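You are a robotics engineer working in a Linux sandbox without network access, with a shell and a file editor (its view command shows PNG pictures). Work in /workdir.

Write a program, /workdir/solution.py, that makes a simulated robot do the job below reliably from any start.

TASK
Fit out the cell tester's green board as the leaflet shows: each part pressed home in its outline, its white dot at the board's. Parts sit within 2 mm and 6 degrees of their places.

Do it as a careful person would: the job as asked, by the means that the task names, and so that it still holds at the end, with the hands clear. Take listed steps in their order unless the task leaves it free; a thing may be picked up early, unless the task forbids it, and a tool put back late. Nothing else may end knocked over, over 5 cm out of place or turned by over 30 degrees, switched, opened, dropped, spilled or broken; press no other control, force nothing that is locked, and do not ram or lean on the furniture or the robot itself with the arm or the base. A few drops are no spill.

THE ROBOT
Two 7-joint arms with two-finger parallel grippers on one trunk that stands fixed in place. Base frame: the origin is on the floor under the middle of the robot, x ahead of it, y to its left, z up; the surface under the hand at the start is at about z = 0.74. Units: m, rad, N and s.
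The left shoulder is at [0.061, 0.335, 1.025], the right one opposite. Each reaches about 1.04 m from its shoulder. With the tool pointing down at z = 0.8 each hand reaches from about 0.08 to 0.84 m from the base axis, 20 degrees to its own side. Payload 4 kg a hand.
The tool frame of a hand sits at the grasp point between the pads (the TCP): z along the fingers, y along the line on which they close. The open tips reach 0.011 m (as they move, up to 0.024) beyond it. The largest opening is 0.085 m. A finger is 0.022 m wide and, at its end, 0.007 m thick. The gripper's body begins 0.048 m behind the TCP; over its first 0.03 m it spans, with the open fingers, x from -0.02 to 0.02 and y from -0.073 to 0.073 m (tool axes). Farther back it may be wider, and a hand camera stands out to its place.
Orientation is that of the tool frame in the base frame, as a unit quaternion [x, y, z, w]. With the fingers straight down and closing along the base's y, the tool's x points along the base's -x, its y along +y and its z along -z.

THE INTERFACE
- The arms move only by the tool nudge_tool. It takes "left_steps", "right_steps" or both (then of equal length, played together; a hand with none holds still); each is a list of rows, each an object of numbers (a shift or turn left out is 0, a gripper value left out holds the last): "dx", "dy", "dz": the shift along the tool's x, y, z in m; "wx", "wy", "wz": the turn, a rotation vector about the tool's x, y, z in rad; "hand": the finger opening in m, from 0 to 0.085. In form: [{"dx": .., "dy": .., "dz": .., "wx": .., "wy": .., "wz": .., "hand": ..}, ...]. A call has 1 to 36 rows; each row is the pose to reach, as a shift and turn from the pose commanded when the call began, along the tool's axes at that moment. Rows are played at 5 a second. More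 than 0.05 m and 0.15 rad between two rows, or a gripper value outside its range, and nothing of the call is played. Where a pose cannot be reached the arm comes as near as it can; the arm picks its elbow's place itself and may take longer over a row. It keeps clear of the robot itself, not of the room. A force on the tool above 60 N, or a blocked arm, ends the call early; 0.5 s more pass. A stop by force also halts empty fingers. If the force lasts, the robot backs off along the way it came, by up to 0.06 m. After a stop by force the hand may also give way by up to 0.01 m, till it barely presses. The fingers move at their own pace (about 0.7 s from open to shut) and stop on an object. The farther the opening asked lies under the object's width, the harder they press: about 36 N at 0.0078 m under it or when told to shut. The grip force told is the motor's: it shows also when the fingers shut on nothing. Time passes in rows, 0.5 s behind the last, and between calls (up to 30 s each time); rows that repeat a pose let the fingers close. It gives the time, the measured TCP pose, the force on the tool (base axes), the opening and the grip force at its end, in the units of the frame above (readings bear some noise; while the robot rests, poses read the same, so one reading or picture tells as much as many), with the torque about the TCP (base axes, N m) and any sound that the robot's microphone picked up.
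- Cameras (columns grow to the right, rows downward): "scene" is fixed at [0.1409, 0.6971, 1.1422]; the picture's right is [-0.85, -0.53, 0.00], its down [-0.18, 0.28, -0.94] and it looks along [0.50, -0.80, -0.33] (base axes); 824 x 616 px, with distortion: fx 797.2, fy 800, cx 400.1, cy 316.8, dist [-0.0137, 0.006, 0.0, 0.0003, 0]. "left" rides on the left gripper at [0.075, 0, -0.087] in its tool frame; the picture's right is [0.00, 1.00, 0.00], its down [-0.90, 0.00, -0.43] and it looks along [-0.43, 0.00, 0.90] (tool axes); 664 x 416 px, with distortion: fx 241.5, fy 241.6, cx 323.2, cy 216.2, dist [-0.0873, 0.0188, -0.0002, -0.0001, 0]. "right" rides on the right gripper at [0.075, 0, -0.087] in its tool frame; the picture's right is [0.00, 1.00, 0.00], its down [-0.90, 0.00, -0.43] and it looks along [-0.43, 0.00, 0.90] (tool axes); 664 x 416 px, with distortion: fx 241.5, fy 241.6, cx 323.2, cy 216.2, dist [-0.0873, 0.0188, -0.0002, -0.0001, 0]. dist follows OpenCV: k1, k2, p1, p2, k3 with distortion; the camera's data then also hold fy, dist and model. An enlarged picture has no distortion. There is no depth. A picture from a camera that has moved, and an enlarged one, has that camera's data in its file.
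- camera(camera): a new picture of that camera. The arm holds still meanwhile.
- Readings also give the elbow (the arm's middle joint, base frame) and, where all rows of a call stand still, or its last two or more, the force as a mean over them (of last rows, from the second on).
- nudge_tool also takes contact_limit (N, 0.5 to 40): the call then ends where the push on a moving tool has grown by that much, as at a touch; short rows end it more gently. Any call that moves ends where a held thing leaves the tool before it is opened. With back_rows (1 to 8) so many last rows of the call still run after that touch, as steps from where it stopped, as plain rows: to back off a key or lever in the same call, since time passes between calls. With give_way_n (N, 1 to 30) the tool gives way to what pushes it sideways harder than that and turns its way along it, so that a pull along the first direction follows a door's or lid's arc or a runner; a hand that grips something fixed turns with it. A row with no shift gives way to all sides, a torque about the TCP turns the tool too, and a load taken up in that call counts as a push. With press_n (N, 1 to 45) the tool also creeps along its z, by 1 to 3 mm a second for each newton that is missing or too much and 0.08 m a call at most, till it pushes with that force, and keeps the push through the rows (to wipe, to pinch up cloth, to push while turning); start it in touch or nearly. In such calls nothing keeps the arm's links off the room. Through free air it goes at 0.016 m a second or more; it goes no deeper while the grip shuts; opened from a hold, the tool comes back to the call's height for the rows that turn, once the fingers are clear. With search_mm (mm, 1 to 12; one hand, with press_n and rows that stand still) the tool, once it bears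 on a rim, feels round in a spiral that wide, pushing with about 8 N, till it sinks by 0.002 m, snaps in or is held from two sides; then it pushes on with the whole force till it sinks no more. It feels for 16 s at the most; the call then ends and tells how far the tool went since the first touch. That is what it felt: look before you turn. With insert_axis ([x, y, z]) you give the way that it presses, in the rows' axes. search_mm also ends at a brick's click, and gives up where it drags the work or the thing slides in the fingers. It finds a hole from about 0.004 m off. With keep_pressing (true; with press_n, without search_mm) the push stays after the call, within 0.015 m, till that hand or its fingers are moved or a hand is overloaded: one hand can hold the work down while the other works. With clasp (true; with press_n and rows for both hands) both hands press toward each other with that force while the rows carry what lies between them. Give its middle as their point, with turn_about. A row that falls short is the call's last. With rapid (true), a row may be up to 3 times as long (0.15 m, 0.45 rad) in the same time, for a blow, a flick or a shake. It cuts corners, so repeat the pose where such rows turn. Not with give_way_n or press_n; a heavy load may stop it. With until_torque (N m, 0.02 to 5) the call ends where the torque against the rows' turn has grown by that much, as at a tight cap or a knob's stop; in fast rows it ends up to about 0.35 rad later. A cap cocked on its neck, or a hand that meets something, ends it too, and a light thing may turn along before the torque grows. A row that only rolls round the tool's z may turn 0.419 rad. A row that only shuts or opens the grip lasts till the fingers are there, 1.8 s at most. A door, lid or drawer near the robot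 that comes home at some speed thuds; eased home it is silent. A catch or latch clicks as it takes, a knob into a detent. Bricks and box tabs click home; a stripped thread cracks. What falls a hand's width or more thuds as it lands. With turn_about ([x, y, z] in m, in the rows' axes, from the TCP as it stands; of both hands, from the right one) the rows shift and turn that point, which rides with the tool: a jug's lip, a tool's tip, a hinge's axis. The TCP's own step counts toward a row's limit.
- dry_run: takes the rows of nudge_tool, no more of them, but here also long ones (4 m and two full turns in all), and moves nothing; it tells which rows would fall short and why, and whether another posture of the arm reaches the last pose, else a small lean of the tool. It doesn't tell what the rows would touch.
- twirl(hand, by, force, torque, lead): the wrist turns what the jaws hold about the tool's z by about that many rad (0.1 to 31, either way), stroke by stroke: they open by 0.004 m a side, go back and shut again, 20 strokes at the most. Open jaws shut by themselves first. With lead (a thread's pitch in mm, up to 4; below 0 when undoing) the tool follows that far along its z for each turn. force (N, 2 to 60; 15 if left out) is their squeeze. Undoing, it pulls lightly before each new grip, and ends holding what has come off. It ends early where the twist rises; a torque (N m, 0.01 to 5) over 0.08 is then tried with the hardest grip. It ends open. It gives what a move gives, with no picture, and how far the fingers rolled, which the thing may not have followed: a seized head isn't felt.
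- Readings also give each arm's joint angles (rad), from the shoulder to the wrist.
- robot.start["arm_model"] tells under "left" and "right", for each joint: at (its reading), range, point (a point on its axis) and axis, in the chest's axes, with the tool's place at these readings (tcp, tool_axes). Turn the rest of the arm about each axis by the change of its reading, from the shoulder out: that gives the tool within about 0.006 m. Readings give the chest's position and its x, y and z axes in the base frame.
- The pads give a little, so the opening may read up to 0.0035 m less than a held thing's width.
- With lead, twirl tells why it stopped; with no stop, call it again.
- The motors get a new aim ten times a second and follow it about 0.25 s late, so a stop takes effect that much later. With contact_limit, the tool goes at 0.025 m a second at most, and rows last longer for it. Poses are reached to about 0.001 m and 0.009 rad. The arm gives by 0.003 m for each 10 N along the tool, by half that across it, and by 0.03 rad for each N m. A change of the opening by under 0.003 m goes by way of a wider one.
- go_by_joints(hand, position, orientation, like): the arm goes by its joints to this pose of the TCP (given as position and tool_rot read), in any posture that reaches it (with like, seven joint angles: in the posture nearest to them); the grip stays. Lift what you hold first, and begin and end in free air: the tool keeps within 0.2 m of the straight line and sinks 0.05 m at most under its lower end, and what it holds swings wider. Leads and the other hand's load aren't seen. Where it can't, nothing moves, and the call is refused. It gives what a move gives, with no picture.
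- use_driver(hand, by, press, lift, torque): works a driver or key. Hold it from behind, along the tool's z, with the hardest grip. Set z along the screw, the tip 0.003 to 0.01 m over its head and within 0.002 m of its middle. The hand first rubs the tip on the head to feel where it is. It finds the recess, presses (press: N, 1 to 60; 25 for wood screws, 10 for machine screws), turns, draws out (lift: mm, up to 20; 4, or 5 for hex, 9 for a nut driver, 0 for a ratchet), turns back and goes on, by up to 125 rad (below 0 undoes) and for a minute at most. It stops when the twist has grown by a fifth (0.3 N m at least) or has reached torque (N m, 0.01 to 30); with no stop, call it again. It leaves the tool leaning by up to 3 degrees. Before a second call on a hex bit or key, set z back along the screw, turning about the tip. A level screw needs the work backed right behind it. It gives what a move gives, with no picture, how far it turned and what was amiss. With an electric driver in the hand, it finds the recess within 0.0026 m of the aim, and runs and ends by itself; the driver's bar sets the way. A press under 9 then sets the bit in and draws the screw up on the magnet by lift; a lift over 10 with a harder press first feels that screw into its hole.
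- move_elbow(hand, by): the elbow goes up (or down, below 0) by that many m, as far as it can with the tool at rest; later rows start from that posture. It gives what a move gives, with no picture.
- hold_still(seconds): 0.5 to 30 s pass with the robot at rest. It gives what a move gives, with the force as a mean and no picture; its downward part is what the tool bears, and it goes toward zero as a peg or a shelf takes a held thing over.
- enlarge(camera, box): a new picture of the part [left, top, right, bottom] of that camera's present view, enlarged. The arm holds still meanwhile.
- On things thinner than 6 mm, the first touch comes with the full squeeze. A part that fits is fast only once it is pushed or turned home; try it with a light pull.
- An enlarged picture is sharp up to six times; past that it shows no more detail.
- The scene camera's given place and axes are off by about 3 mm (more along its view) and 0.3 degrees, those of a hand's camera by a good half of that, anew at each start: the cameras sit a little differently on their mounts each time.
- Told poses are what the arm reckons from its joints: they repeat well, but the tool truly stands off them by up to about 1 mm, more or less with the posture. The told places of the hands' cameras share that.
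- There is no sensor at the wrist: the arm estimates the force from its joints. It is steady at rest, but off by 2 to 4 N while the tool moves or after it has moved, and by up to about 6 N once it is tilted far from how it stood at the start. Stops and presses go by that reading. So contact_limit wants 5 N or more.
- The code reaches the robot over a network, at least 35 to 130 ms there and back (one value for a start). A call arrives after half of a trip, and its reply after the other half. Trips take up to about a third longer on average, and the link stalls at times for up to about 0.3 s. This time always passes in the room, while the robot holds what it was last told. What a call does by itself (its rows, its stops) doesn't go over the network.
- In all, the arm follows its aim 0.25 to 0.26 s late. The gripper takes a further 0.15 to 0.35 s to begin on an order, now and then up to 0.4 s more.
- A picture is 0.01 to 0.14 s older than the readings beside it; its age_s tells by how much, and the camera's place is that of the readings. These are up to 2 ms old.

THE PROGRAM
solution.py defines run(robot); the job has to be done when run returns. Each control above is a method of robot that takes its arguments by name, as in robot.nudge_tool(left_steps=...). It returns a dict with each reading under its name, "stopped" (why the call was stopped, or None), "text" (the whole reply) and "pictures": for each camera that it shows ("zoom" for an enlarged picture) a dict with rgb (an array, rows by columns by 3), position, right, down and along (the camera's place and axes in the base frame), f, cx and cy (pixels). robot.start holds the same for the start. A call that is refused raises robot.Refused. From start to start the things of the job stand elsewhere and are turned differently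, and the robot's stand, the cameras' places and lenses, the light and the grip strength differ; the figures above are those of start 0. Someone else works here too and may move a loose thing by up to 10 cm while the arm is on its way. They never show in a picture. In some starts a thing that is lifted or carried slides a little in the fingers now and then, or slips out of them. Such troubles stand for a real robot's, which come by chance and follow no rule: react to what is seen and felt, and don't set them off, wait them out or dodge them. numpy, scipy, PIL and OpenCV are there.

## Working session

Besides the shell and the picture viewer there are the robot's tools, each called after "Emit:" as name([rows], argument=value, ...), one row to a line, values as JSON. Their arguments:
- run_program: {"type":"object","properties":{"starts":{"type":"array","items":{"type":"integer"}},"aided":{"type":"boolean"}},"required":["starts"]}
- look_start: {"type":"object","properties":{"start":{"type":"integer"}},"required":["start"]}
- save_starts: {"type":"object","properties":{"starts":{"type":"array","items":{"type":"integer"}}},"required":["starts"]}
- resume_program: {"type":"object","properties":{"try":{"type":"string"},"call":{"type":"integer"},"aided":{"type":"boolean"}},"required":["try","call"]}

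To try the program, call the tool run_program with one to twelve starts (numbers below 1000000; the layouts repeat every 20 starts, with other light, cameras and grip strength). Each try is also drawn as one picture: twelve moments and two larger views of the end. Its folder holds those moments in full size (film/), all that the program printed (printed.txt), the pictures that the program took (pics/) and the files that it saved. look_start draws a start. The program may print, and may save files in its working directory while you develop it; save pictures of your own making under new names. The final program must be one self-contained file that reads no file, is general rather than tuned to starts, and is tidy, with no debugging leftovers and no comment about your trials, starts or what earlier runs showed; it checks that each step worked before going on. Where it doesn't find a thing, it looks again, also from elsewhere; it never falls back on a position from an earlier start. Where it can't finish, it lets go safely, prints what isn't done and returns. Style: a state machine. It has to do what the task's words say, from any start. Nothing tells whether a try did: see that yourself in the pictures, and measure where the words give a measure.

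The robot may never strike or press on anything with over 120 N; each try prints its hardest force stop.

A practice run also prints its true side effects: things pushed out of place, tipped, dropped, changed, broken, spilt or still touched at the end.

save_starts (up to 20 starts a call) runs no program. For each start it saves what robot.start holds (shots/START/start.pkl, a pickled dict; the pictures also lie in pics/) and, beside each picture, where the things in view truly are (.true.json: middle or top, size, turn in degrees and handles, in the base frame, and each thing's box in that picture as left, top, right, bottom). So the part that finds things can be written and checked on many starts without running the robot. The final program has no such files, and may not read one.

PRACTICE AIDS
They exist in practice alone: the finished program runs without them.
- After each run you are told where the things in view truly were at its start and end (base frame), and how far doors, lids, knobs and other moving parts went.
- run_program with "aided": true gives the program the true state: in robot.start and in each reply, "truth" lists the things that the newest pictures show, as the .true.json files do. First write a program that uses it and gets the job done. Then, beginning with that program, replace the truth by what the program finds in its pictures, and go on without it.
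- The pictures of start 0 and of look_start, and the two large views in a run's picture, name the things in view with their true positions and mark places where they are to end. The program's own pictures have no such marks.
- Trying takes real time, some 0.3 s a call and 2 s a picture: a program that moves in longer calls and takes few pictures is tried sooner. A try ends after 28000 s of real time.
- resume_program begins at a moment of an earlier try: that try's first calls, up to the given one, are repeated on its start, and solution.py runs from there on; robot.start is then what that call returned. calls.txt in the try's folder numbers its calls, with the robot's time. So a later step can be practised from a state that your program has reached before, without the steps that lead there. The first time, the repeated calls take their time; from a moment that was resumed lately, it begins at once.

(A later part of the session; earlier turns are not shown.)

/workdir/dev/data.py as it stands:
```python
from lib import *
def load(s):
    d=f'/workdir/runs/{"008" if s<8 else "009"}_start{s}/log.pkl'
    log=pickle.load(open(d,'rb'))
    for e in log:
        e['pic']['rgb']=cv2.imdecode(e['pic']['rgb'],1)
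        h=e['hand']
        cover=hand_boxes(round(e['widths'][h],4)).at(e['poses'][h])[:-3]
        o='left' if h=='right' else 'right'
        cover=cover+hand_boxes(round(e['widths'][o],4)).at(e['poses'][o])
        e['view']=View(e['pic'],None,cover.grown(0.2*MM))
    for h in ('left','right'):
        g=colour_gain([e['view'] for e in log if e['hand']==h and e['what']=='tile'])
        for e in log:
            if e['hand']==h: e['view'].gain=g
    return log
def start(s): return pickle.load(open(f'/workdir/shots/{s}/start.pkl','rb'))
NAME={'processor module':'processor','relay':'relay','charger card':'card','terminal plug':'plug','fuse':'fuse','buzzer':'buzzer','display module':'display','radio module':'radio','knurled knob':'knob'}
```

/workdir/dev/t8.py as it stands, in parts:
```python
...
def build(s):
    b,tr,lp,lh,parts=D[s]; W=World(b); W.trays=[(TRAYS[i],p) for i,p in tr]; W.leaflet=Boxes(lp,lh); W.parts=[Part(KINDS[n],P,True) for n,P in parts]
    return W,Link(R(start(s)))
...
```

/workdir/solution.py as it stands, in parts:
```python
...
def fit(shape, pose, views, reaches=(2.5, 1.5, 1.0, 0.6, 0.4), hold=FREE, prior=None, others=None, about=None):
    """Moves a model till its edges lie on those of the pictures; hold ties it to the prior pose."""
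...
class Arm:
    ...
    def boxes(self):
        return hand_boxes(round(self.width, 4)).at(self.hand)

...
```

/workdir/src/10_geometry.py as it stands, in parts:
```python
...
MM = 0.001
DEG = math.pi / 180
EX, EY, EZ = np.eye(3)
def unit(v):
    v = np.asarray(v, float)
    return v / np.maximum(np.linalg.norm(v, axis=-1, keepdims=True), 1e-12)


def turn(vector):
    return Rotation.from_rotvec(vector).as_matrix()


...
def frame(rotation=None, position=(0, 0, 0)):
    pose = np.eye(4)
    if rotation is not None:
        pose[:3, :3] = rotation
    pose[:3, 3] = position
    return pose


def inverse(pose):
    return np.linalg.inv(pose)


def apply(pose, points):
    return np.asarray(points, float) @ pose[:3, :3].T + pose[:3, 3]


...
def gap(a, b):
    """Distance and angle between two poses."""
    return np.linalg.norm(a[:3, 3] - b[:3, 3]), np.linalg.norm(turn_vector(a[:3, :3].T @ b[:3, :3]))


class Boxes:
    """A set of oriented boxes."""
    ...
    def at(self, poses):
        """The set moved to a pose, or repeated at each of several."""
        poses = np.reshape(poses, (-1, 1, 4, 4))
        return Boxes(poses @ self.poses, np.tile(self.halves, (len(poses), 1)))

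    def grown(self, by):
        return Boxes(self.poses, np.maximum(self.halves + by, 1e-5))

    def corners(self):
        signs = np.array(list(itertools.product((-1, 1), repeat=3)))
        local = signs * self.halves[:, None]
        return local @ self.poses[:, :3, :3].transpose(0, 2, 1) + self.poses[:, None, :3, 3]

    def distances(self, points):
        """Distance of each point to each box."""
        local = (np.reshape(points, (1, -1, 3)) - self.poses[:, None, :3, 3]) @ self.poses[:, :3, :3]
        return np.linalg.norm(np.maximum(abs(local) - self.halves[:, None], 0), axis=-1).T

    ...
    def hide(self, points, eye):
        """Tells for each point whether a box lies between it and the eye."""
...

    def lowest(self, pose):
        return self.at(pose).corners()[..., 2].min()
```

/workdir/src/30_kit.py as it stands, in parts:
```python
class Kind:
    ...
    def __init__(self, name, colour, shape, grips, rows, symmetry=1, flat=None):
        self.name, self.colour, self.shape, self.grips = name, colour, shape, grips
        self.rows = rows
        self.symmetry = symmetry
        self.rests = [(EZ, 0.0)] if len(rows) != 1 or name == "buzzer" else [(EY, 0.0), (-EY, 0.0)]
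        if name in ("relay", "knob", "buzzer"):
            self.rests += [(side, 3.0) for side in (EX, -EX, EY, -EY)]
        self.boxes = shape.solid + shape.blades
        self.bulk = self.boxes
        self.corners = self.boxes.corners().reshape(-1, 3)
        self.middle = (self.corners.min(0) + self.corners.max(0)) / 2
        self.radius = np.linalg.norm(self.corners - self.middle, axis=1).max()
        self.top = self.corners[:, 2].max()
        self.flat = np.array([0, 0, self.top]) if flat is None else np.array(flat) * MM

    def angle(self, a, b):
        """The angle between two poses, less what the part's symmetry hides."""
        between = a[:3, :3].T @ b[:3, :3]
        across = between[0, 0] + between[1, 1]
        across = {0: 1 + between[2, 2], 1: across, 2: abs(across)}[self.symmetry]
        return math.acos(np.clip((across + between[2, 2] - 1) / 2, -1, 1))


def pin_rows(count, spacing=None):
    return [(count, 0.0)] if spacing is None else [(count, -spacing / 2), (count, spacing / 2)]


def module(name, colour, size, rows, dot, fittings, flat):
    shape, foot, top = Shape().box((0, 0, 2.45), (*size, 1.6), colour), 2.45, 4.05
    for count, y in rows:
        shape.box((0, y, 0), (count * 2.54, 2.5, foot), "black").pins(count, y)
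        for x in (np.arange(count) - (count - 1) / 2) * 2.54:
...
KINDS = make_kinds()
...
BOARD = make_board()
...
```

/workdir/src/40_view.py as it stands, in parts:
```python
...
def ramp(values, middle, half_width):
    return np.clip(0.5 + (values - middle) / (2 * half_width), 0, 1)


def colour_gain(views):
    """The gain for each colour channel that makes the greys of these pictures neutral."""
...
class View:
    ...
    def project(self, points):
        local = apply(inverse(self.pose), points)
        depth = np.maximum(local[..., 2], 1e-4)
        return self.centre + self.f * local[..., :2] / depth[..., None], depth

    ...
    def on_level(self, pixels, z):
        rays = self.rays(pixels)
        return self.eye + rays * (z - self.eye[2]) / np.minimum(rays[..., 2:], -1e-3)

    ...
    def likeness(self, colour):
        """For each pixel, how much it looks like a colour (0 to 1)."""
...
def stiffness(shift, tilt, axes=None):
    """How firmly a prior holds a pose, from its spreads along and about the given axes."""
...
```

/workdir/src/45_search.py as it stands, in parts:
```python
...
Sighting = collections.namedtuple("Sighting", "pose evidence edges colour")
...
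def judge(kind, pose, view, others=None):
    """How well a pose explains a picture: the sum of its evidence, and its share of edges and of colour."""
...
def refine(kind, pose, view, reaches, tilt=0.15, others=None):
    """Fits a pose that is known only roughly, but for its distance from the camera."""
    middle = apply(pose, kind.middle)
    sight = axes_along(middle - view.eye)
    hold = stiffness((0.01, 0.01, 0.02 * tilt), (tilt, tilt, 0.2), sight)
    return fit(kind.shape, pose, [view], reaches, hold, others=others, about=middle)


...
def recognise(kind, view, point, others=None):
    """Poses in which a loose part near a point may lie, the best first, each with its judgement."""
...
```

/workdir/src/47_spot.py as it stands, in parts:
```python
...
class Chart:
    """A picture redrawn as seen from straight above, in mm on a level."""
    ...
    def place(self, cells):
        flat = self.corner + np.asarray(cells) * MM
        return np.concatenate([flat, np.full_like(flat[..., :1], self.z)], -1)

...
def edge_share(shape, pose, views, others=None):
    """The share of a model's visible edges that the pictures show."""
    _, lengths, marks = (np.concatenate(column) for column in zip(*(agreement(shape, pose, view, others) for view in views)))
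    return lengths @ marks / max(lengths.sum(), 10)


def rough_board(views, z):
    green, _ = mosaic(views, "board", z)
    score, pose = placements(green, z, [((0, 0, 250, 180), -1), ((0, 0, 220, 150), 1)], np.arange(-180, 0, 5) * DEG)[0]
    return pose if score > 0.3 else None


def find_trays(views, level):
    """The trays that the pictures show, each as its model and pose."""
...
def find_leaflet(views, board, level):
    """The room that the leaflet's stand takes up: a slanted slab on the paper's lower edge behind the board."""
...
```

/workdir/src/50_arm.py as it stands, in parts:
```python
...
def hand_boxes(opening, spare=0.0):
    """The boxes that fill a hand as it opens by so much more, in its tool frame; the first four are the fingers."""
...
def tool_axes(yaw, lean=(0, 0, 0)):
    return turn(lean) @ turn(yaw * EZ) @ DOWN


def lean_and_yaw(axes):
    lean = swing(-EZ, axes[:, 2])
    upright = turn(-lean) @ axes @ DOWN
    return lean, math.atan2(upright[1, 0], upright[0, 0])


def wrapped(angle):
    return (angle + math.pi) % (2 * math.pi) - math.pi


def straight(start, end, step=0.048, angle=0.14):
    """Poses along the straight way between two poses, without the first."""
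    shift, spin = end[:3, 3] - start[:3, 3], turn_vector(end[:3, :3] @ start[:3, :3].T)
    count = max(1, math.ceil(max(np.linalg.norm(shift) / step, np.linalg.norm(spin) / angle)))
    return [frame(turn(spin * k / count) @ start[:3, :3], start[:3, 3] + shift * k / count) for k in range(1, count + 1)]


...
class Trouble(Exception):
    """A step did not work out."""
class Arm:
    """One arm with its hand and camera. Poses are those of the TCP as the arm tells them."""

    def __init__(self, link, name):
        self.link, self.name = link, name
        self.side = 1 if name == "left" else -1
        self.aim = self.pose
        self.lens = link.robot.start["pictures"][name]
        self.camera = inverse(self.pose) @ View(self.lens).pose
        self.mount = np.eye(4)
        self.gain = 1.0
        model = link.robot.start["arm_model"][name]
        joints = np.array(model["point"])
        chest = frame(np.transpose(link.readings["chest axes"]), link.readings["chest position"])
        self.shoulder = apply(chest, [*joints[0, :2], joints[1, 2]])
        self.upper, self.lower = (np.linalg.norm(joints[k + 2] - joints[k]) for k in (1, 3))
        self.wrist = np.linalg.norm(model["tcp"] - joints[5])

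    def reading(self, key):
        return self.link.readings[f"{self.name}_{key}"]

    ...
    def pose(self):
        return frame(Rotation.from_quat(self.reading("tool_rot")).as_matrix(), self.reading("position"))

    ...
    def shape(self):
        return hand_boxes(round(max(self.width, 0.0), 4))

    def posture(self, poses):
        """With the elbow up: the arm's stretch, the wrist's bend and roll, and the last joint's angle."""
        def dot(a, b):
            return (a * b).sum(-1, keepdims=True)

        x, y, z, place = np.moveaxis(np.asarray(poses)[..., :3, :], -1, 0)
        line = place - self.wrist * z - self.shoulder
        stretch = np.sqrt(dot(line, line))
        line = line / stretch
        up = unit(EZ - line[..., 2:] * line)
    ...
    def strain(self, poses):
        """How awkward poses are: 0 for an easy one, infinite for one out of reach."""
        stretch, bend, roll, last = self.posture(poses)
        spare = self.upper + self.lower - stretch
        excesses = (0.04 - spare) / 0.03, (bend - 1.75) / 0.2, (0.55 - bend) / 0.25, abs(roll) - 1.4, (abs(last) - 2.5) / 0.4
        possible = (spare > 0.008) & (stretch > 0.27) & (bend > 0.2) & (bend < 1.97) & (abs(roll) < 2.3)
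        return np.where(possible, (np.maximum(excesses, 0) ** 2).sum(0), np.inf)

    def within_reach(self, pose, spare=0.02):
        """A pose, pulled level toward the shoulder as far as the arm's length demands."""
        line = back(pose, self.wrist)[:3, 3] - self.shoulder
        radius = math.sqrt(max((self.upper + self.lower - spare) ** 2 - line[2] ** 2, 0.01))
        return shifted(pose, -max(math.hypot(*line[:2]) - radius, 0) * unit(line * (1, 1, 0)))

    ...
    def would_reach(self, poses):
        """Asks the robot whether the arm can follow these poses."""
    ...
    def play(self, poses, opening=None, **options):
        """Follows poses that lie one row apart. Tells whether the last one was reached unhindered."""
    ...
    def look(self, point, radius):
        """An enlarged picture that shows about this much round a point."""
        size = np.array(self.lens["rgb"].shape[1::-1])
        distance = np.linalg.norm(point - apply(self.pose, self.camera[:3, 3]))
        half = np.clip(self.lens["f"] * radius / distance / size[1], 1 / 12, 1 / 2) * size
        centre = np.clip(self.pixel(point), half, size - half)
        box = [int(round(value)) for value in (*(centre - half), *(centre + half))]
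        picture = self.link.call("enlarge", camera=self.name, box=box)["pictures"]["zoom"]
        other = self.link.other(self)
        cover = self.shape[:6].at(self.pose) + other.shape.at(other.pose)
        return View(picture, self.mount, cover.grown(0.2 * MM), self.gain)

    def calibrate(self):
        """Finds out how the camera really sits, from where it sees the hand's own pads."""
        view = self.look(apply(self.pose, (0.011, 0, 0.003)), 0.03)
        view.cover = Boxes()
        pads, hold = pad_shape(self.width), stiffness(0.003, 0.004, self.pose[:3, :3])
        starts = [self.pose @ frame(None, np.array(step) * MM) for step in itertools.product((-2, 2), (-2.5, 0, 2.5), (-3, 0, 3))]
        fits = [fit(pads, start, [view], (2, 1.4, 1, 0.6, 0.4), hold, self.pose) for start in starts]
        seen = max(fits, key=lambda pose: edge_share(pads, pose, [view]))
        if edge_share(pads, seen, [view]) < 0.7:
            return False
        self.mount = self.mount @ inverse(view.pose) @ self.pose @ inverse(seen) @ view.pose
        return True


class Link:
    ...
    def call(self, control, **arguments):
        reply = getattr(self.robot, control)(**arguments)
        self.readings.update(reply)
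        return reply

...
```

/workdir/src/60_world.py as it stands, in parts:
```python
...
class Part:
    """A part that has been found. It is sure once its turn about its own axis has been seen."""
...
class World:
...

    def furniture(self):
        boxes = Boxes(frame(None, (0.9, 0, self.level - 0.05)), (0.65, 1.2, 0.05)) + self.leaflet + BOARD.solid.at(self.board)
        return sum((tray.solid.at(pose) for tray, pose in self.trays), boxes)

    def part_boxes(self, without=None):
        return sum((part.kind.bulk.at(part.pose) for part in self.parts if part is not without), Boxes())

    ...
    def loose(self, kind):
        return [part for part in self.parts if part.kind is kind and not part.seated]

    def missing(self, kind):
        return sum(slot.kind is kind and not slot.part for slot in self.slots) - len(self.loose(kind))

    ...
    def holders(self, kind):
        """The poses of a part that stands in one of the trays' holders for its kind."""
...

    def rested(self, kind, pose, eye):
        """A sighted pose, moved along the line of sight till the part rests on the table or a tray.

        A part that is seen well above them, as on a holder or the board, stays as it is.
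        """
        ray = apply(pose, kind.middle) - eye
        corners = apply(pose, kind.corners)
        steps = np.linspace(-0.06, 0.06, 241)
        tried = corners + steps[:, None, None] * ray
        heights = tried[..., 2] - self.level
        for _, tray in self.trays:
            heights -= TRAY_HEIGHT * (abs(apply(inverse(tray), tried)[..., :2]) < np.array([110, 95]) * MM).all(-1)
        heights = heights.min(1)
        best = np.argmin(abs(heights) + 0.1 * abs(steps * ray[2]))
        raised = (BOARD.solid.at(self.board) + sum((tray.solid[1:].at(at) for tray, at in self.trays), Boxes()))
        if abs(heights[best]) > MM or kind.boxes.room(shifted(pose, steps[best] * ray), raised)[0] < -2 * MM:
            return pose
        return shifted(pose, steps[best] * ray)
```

View /workdir/start0/pics/000_scene.png

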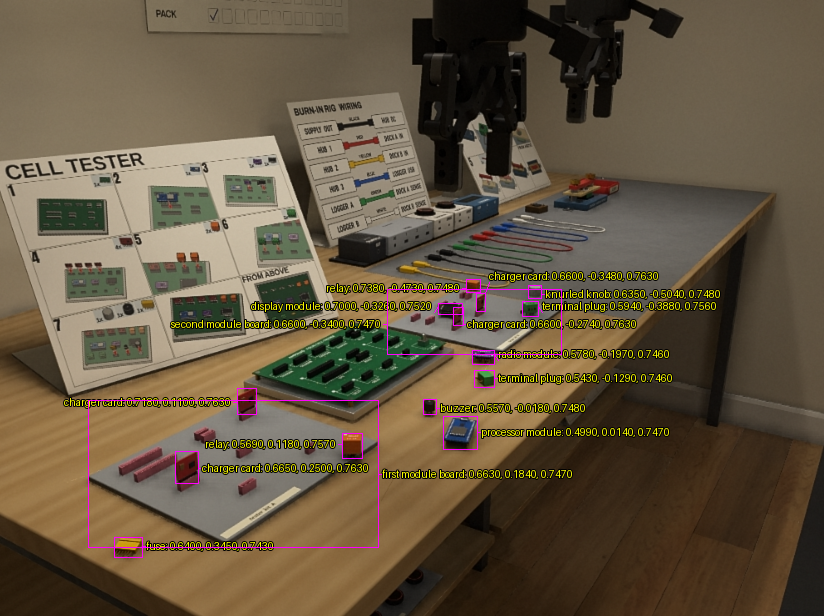

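```bash
cd /workdir && ls runs | tr '\n' ' '; ls runs/009_start9 runs/009_start9/pics | head -20; du -sh runs; df -h . | tail -1; cat > /tmp/a.py <<'E'
import sys; sys.path.insert(0,'/workdir/dev')
from t8 import *
W,L=build(0)
for a in L.arms: print(a.name,np.array(a.posture(a.pose)),a.reading('joint angles'),a.shoulder,a.upper,a.lower,a.wrist)
print(start(0)['arm_model']['left']['range'])
import collections
for s in range(20):
    W,L=build(s)
    print(s,' '.join(f'{p.kind.name[:3]}{(p.kind.boxes.lowest(p.pose)-.74)*1e3:.0f}/{np.degrees(np.arccos(p.pose[2,2])):.0f}' for p in sorted(W.parts,key=lambda p:p.kind.name) if p.kind.name!='card'))
E
python3 /tmp/a.py
```

```text
002_start1 003_start1 004_start1 005_start9 006_start5 006_start9 007_start9 008_start0 008_start1 008_start2 008_start3 008_start4 008_start5 008_start6 008_start7 009_start10 009_start11 009_start12 009_start13 009_start14 009_start15 009_start16 009_start17 009_start18 009_start19 009_start8 009_start9 runs/009_start9:
calls.txt
film
film.png
log.pkl
pics
printed.txt
solution.py

runs/009_start9/pics:
000_left.json
000_left.png
000_right.json
000_right.png
000_scene.json
000_scene.png
005_zoom.json
005_zoom.png
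006_zoom.json
006_zoom.png
754M	runs
/dev/vda        252G  2.5G   79G   4% /
left [0.56 1.36 0.   2.61] [0.239, 0.387, -0.436, 1.422, 0.164, 1.367, 2.461] [0.06 0.33 1.02] 0.4207191581090645 0.3144563721726752 0.30950008077543373
right [0.55 1.4  0.   2.97] [-0.595, 0.571, -1.307, 1.442, 0.548, 1.538, 2.456] [ 0.06 -0.33  1.02] 0.42085723232469224 0.3144337927131879 0.30950051696241154
[[-3.05433, 3.05433], [-2.19911, 2.19911], [-3.05433, 3.05433], [0.03491, 2.53073], [-3.05433, 3.05433], [-2.04204, 2.04204], [-3.05433, 3.05433]]
0 buz0/0 dis6/0 fus0/87 kno0/nan plu0/90 plu6/0 pro0/0 rad0/0 rel6/0 rel0/90
1 buz0/90 dis6/0 fus0/86 kno6/0 plu0/90 plu0/90 pro0/16 rad0/27 rel0/0 rel0/0
2 buz0/0 dis0/14 fus5/87 kno0/20 plu0/89 plu0/89 pro0/0 rad0/0 rel0/90 rel0/0
3 buz0/0 dis5/8 fus5/87 kno6/0 plu0/90 plu0/91 pro0/0 rad0/nan rel0/0 rel0/0
4 buz0/0 dis0/0 fus5/87 kno0/0 plu5/88 plu5/90 pro0/15 rad6/nan rel0/0 rel0/0
5 buz0/0 dis0/0 fus0/87 kno6/0 plu5/89 plu0/90 pro0/0 rad0/0 rel0/0 rel0/0
6 buz0/0 dis6/5 fus5/88 kno0/nan plu0/89 plu0/90 pro0/0 rad0/0 rel0/90 rel0/0
7 buz6/0 dis0/0 fus0/87 kno0/0 plu5/88 plu5/91 pro0/16 rad0/0 rel0/0 rel0/0
8 buz0/0 dis0/0 fus0/86 kno0/92 plu5/90 plu0/91 pro6/0 rad6/0 rel0/0 rel0/89
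9 buz0/0 dis0/0 fus5/86 kno0/0 plu0/90 plu0/90 pro0/0 rad0/0 rel6/nan rel6/0
10 buz0/0 dis0/0 fus0/86 kno6/0 plu0/0 plu0/90 pro0/0 rad0/0 rel6/nan rel0/0
11 buz0/0 dis6/0 fus0/101 kno0/nan plu0/94 plu0/90 pro0/13 rad0/0 rel0/0 rel0/0
12 buz0/0 dis0/0 fus0/87 kno0/0 plu0/90 plu0/90 pro0/16 rad0/0 rel0/0 rel6/0
13 buz0/0 dis6/0 fus0/179 kno0/0 plu0/90 plu0/90 pro0/0 rad0/0 rel6/0 rel0/nan
14 buz0/0 dis0/0 fus0/85 kno6/nan plu0/90 plu0/90 pro0/0 rad0/nan rel0/0 rel0/0
15 buz6/0 dis6/0 fus5/88 kno0/0 plu0/88 plu0/90 pro0/0 rad0/nan rel6/0 rel0/0
16 buz0/0 dis0/0 fus6/115 kno6/0 plu0/91 plu5/90 pro0/0 rad0/0 rel0/0 rel0/0
17 buz0/0 dis0/0 fus0/89 kno0/22 plu5/89 plu0/98 pro6/0 rad0/0 rel0/0 rel0/0
18 buz6/0 dis0/14 fus0/86 kno6/0 plu0/90 plu0/45 pro0/0 rad0/0 rel0/0 rel0/90
19 buz0/0 dis6/0 fus5/85 kno0/0 plu5/90 plu5/90 pro0/nan rad6/0 rel6/nan rel0/0/tmp/a.py:9: RuntimeWarning: invalid value encountered in arccos
  print(s,' '.join(f'{p.kind.name[:3]}{(p.kind.boxes.lowest(p.pose)-.74)*1e3:.0f}/{np.degrees(np.arccos(p.pose[2,2])):.0f}' for p in sorted(W.parts,key=lambda p:p.kind.name) if p.kind.name!='card'))
```

```bash
cd /workdir && python3 - <<'E'
import re
p='src/50_arm.py'; s=open(p).read()
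s=s.replace("""        self.gain = 1.0
        model""","""        self.calibrated = False
        self.gain = 1.0
        self.load, self.held = None, np.eye(4)
        model""")
s=s.replace('''        return hand_boxes(round(max(self.width, 0.0), 4))
''','''        return hand_boxes(round(max(self.width, 0.0), 4))

    @property
    def body(self):
        """The boxes of the hand and of what it holds."""
        return self.shape + self.load.kind.boxes.at(self.held) if self.load else self.shape

    @property
    def eye(self):
        return apply(self.pose, self.camera[:3, 3])
''')
s=s.replace("distance = np.linalg.norm(point - apply(self.pose, self.camera[:3, 3]))","distance = np.linalg.norm(point - self.eye)")
s=s.replace('''        if edge_share(pads, seen, [view]) < 0.7:
            return False
        self.mount = self.mount @ inverse(view.pose) @ self.pose @ inverse(seen) @ view.pose
        return True
''','''        self.calibrated = edge_share(pads, seen, [view]) > 0.7
        if self.calibrated:
            self.mount = self.mount @ inverse(view.pose) @ self.pose @ inverse(seen) @ view.pose
''')
s=s.replace('''"""One arm with its hand and camera. Poses are those of the TCP as the arm tells them."""''','''"""One arm with its hand and camera. Poses are those of the TCP as the arm tells them.

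    load is the part in the hand, if any, and held is its pose in the tool frame.
    """''')
open(p,'w').write(s)
p='src/30_kit.py'; s=open(p).read()
s=s.replace("        self.bulk = self.boxes\n","")
s=s.replace('''        return math.acos(np.clip((across + between[2, 2] - 1) / 2, -1, 1))
''','''        return math.acos(np.clip((across + between[2, 2] - 1) / 2, -1, 1))

    def twin(self, pose, like, symmetry=None):
        """Of the poses that look the same as this one, the nearest to another."""
        count = self.symmetry if symmetry is None else symmetry
        between = pose[:3, :3].T @ like[:3, :3]
        angle = math.atan2(between[1, 0] - between[0, 1], between[0, 0] + between[1, 1])
        if count:
            angle = round(angle * count / (2 * math.pi)) * 2 * math.pi / count
        return pose @ frame(turn(angle * EZ))
''')
open(p,'w').write(s)
p='src/60_world.py'; s=open(p).read()
s=s.replace("part.kind.bulk","part.kind.boxes")
open(p,'w').write(s)
p='src/10_geometry.py'; s=open(p).read()
s=s.replace('''    def lowest(self, pose):
        return self.at(pose).corners()[..., 2].min()
''','''    def lowest(self, poses):
        """The height of the set's lowest corner at a pose, or at each of several."""
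        return self.at(poses).corners()[..., 2].reshape(*np.shape(poses)[:-2], -1).min(-1)
''')
open(p,'w').write(s)
E
cat > src/75_pilot.py <<'E'
# ---------------------------------------------------------------- moving through free air

TRAVEL_HEIGHT = 0.08


def sweep(start, end, turns):
    """Poses from one pose to another, along which place, lean and yaw change evenly."""
    (lean, yaw), (end_lean, end_yaw) = lean_and_yaw(start[:3, :3]), lean_and_yaw(end[:3, :3])
    spin, tilt, shift = wrapped(end_yaw - yaw) + 2 * math.pi * turns, end_lean - lean, end[:3, 3] - start[:3, 3]
    count = max(3, math.ceil(max(np.linalg.norm(shift) / 0.04, (abs(spin) + np.linalg.norm(tilt)) / 0.135)))
    return np.array([frame(tool_axes(yaw + spin * t, lean + tilt * t), start[:3, 3] + shift * t)
                     for t in np.linspace(0, 1, count + 1)])


def through(poses):
    """The rows that lead through some poses, from the first."""
    return [row for start, end in zip(poses, poses[1:]) for row in straight(start, end)]


class Pilot:
    """Takes the arms from pose to pose, over the low things and round the tall ones."""

    DETOURS = np.array([(0, 0, 0), (-0.04, 0, 0.04), (-0.09, 0, 0.06), (-0.16, 0, 0.1), (0.07, 0, 0.05)])

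    def __init__(self, link, world):
        self.link, self.world = link, world

    def tall_things(self, arm):
        other = self.link.other(arm)
        return self.world.leaflet + other.body.at(other.pose)

    def ways(self, arm, goal):
        """Ways to a pose at the height for travel, the best first."""
        body, tall, found = arm.body, self.tall_things(arm), []
        wanted = min(body.room([arm.aim, goal], tall, 0.03).min(), 0.03)
        for turns, detour in itertools.product((0, -1, 1), self.DETOURS):
            way = sweep(arm.aim, goal, turns)
            way[:, :3, 3] += np.sin(np.linspace(0, math.pi, len(way)))[:, None] * detour
            way[:, 2, 3] += np.maximum(self.world.level + TRAVEL_HEIGHT - body.lowest(way), 0)
            way = np.array([arm.within_reach(pose, 0.008) for pose in way])
            last = np.unwrap(arm.posture(way)[3])
            last += 2 * math.pi * round((arm.reading("joint angles")[6] - last[0]) / (2 * math.pi))
            if abs(last[-1]) > 3.6:
                continue
            room = body.room(way, tall, 0.03).min()
            if room > min(wanted - 0.003, 0.008):
                cost = 0.02 * len(way) + 5 * np.linalg.norm(detour) + 100 * max(wanted - room, 0)
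                found.append((cost + np.minimum(arm.strain(way), 10).mean() + 4 * max(abs(last[-1]) - 2.6, 0), way))
        return [way for _, way in sorted(found, key=lambda entry: entry[0])]

    def fly(self, arm, goal, opening=None):
        """Goes to a pose by the best way that the arm can follow; tells whether there was one."""
        rows = straight(arm.aim, goal)
        if len(rows) > 2 or arm.body.room(rows, self.world.obstacles() + self.tall_things(arm)).min() < 0.004:
            ways = (through([arm.aim, way[0], *way, way[-1], goal]) for way in self.ways(arm, goal)[:5])
            rows = next((rows for rows in ways if arm.would_reach(rows)), None)
            if rows is None:
                return False
        if not arm.play(rows, opening):
            raise Trouble(f"the {arm.name} arm was held up on its way")
        return True

    def parking(self, arm, yaw):
        return frame(tool_axes(yaw), (0.34, arm.side * 0.54, self.world.level + 0.23))

    def park(self, arm):
        """Takes an arm to its own side, out of the other's way."""
        if np.linalg.norm(arm.pose[:3, 3] - self.parking(arm, 0)[:3, 3]) > 0.03:
            yaw = np.clip(arm.side * lean_and_yaw(arm.aim[:3, :3])[1] % (2 * math.pi), 1.5, 4.5) if abs(arm.posture(arm.aim)[3]) < 2 else math.pi
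            any(self.fly(arm, self.parking(arm, arm.side * angle)) for angle in (yaw, 1.5, 4.5))

    def unwind(self, arm):
        """Brings an arm back to an easy posture, by its joints."""
        self.park(arm)
        pose = frame(tool_axes(math.pi), arm.pose[:3, 3])
        like = [*self.link.robot.start[f"{arm.name}_joint angles"][:6], 0.0]
        self.link.call("go_by_joints", hand=arm.name, position=list(pose[:3, 3]),
                       orientation=list(Rotation.from_matrix(pose[:3, :3]).as_quat()), like=like)
        arm.aim = arm.pose

    def travel(self, arm, goal, opening=None, alone=True):
        """Goes to a pose; unless the two hands are to meet, the other arm makes room first."""
        other = self.link.other(arm)
        if alone and min(arm.side * (pose[1, 3] - other.pose[1, 3]) for pose in (arm.aim, goal)) < 0.4:
            self.park(other)
        if not self.fly(arm, goal, opening):
            raise Trouble(f"the {arm.name} arm finds no way")

    def vantage(self, point, distance, wish):
        """An arm and a pose from which its camera sees a point; wish prices the lines of sight."""
        leans = [(0, 0, 0), *(turn(bearing * DEG * EZ) @ EX * lean * DEG for lean in (20, 40) for bearing in range(0, 360, 45))]
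        found = []
        for arm in self.link.arms:
            axes = np.array([arm.aim[:3, :3], *(tool_axes(yaw * DEG, lean) for yaw in range(0, 360, 30) for lean in leans)])
            for sight in (turn(-angle * DEG * EY) @ EZ for angle in (4, 22)):
                poses = np.array([frame(a, point - a @ (arm.camera[:3, 3] + distance * sight)) for a in axes])
                turning = np.arccos(np.clip(((axes * arm.aim[:3, :3]).sum((1, 2)) - 1) / 2, -1, 1))
                cost = wish(axes @ sight) + arm.strain(poses) + 0.25 * turning + 0.5 * (1 + axes[:, 2, 2])
                cost += np.linalg.norm(poses[:, :3, 3] - arm.aim[:3, 3], axis=1) + 8 * np.maximum(-0.05 - arm.side * poses[:, 1, 3], 0)
                cost[arm.body.room(poses, self.world.leaflet, 0.03) < 0.02] = np.inf
                found += [(cost[k], arm, poses[k]) for k in np.argsort(cost)[:40] if np.isfinite(cost[k])]
        obstacles = self.world.obstacles()
        others = obstacles[obstacles.distances(point)[0] > 0.008]
        for _, arm, pose in sorted(found, key=lambda entry: entry[0]):
            if arm.body.room(pose, obstacles, 0.02)[0] > 0.015 and not others.hide(point[None], apply(pose, arm.camera[:3, 3]))[0]:
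                return arm, pose
        raise Trouble("there is no place to look from")


E
cat > src/80_scout.py <<'E'
# ---------------------------------------------------------------- looking round

GOOD_EDGES, FAIR_EDGES = 0.62, 0.45


def from_above(tried=()):
    """A price for lines of sight: steep ones are cheap, unless they have been tried."""
    def wish(sights):
        return 4 * (1 + sights[:, 2]) + sum(3 * ramp(sights @ sight, 0.9, 0.08) for sight in tried)
    return wish


def along(direction):
    """A price for lines of sight that stray from a direction."""
    return lambda sights: 40 * (1 - sights @ unit(direction))


class Scout:
    """Finds the things on the bench, and keeps the world's model up to date."""

    def __init__(self, link, world, pilot):
        self.link, self.world, self.pilot = link, world, pilot
        self.tiles = {arm: [] for arm in link.arms}

    def station(self, arm, x, y):
        """Takes two wide pictures of the bench from over a place."""
        level = self.world.level
        self.pilot.travel(arm, arm.within_reach(frame(tool_axes(arm.side * math.pi / 2), (x, y, level + 0.21)), 0.03), 0.06)
        if not arm.calibrated:
            arm.calibrate()
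        views = [arm.look(np.array([x + ahead, y - arm.side * 0.025, level]), 0.15) for ahead in (-0.09, 0.13)]
        self.tiles[arm] += views
        arm.gain = colour_gain(self.tiles[arm])
        for view in self.tiles[arm]:
            view.gain = arm.gain
        return views

    def fit_board(self, views):
        """Looks for the green board in some pictures; tells whether it was found."""
        rough = rough_board(views, self.world.board[2, 3])
        starts = [] if rough is None else [rough, rough @ frame(turn(math.pi * EZ))]
        hold = stiffness(0.01, (0.003, 0.003, 0.1))
        fits = [fit(BOARD, start @ frame(None, step), views, (6, 4, 2.5, 1.5, 1, 0.6), hold, others=self.world.part_boxes())
                for start in starts for step in 4 * MM * np.array([EX, -EX, EY, -EY])]
        shares = [edge_share(BOARD, pose, views, self.world.part_boxes()) for pose in fits]
        if max(shares, default=0) < 0.35:
            return False
        self.world.move_board(fits[np.argmax(shares)])
        return True

    def survey(self, shift=0.0):
        """Takes pictures of the whole bench, and finds the board, the trays and the leaflet in them."""
        x, y = self.world.board[:2, 3]
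        views = [view for arm in self.link.arms for aside in (0.03, 0.21, 0.39)
                 for view in self.station(arm, x - 0.03 - shift, y + arm.side * (aside + shift))]
        found = self.fit_board(views)
        self.world.trays = find_trays(views, self.world.level)
        self.world.leaflet = find_leaflet(views, self.world.board, self.world.level)
        return views if found else []

    def spots(self, kind, charts):
        """Places on some charts where a further part of a kind may lie, the most promising first."""
        world, found = self.world, []
        taken = world.part_boxes() + world.leaflet.grown(0.01) + Boxes.between(((-105, -70, -30), (105, 70, 30))).at(world.board)
        for _, point in sorted((spot for chart in charts for spot in chart.spots(kind)), key=lambda spot: -spot[0]):
            if taken.distances(point).min() > 0.004 and all(np.linalg.norm(point - other) > 0.018 for other in found):
                found.append(point)
        return found

    def find_parts(self, views, kinds):
        """Examines the likely places in some pictures till no part of these kinds is missing."""
        charts = [Chart(view, self.world.level + 0.012) for view in views]
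        spots = {kind: self.spots(kind, charts) for kind in kinds}
        for _ in range(4):
            due = [(kind, spots[kind].pop(0)) for kind in kinds for _ in range(min(self.world.missing(kind), len(spots[kind])))]
            for kind, point in sorted(due, key=lambda entry: entry[1][1]):
                self.examine(kind, point)

    def look_at(self, point, radius, wish, distance=0.22):
        arm, pose = self.pilot.vantage(point, distance, wish)
        self.pilot.travel(arm, pose)
        return arm.look(point, radius)

    def sightings(self, kind, view, point, part=None):
        """Poses that a part near a point may have in a picture, the best first."""
        others = self.world.part_boxes(part) + sum((tray.solid[1:].at(pose) for tray, pose in self.world.trays), Boxes())
        found = []
        for holder in self.world.holders(kind):
            if kind.name == "card" and np.linalg.norm(holder[:2, 3] - point[:2]) < 0.02:
                found += standing_card(view, holder, others)
        if max((sighting.edges for sighting in found), default=0) < FAIR_EDGES:
            aim = view.on_level(view.project(point)[0], self.world.level + 0.012)
            spots = [spot for _, spot in Chart(view, aim[2]).spots(kind, 0.15) if np.linalg.norm(spot - aim) < 0.02]
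            found += recognise(kind, view, min(spots, key=lambda spot: np.linalg.norm(spot - aim), default=aim), others)
        if part:
            pose = refine(kind, part.pose, view, (2.5, 1.5, 1, 0.6, 0.4), others=others)
            evidence, edges, colour = judge(kind, pose, view, others)
            found.append(Sighting(pose, evidence + 0.05 * abs(evidence), edges, colour))
        return sorted(found, key=lambda sighting: -sighting.evidence)

    def examine(self, kind, point):
        """Looks closely at a place, from up to three sides, and notes a part of this kind if it lies there."""
        tried, seen = [], []
        while len(tried) < 3:
            view = self.look_at(point, kind.radius + 0.022, from_above(tried))
            tried.append(unit(point - view.eye))
            best = self.sightings(kind, view, point)[0]
            if best.evidence <= 0 and (best.edges < 0.35 or best.colour < 0.4):
                break
            seen.append((best.edges, self.world.rested(kind, best.pose, view.eye)))
            if best.edges > GOOD_EDGES and best.evidence > 0:
                break
        edges, pose = max(seen, key=lambda entry: entry[0], default=(0, None))
        if edges > FAIR_EDGES:
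            self.world.parts.append(Part(kind, pose))

    def confirm(self, arm, part):
        """Looks at a part from where the arm is and notes its pose; tells whether it is still there."""
        kind = part.kind
        view = arm.look(part.middle, kind.radius + 0.018)
        best = self.sightings(kind, view, part.middle, part)[0]
        if best.edges < FAIR_EDGES or best.evidence <= 0:
            return False
        pose = self.world.rested(kind, best.pose, view.eye)
        alike = kind.twin(pose, part.pose, kind.likeness(pose))
        shift, angle = gap(alike, part.pose)
        part.sure = part.sure and shift < 0.005 and angle < 0.2
        part.pose = alike
        return True

    def find_turn(self, part):
        """Looks from low down for the dot or the pins, where the view from above leaves a part's turn open."""
        kind, axis = part.kind, part.pose[:3, 2]
        count = kind.likeness(part.pose)
        if count != kind.symmetry:
            spins = np.arange(0, 180, 3) * DEG if count == 0 else np.array([0, math.pi])
            evidence, tried = np.zeros(len(spins)), []
            for _ in range(2 if count == 0 else 1):
                if axis[2] > 0.7:
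                    def wish(sights):
                        return 60 * (sights[:, 2] + 0.42) ** 2 + sum(6 * (unit(sights * (1, 1, 0)) @ unit(s * (1, 1, 0))) ** 2 for s in tried)
                else:
                    wish = along(-axis - 0.8 * EZ if count else axis - EZ + (len(tried) - 0.5) * np.cross(axis, EZ))
                view = self.look_at(part.middle, kind.radius + 0.006, wish, 0.17)
                tried.append(unit(part.middle - view.eye))
                pose = kind.twin(refine(kind, part.pose, view, (3, 2, 1.2, 1.2), 0.03), part.pose, 0)
                evidence += [judge(kind, pose @ frame(turn(spin * EZ)), view)[0] for spin in spins]
            part.pose = part.pose @ frame(turn(spins[evidence.argmax()] * EZ))
        part.sure = True

    def search(self, kind, point):
        """Looks for a missing part round a place, and failing that over the whole bench."""
        self.find_parts([self.look_at(point, 0.14, from_above(), 0.3)], [kind])
        for shift in (0.0, 0.06):
            if not self.world.loose(kind):
                self.find_parts(self.survey(shift), [kind])


E
python3 - <<'E'
p='/workdir/src/45_search.py'; s=open(p).read()
s=s.rstrip('\n')+'''


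def standing_card(view, holder, others):
    """Poses in which a card may stand in a holder, each with its judgement."""
    kind, found = KINDS["card"], []
    hold = stiffness((0.003, 0.003, 0.0007), (0.06, 0.01, 0.03), holder[:3, :3])
    for spin, shift, tilt in itertools.product((0, math.pi), (-1.5 * MM, 1.5 * MM), (-0.06, 0, 0.06)):
        prior = holder @ frame(turn(spin * EZ))
        pose = fit(kind.shape, prior @ frame(turn(tilt * EX), shift * EY), [view], (2.5, 1.5, 1, 0.6, 0.4), hold, prior, others)
        found.append(Sighting(pose, *judge(kind, pose, view, others)))
    return found


'''
open(p,'w').write(s)
p='/workdir/src/30_kit.py'; s=open(p).read()
s=s.replace('''    def twin(self''','''    def likeness(self, pose):
        """In how many turns about its own axis the part looks the same from above; 0 stands for all."""
        return {"buzzer": 0, "relay": 1 if pose[2, 2] > 0.6 else 2}.get(self.name, self.symmetry)

    def twin(self''')
open(p,'w').write(s)
p='/workdir/src/60_world.py'; s=open(p).read()
s=s.replace('''    def furniture(self):''','''    def move_board(self, pose):
        for part in self.parts:
            if part.seated:
                part.pose = pose @ inverse(self.board) @ part.pose
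        self.board = pose

    def furniture(self):''')
s=s.replace('''        ray = apply(pose, kind.middle) - eye
''','''        if any(gap(kind.twin(pose, holder), holder)[0] < 0.005 for holder in self.holders(kind) if kind.name == "card"):
            return pose
        ray = apply(pose, kind.middle) - eye
''')
open(p,'w').write(s)
E
```

```text
(no output)
```

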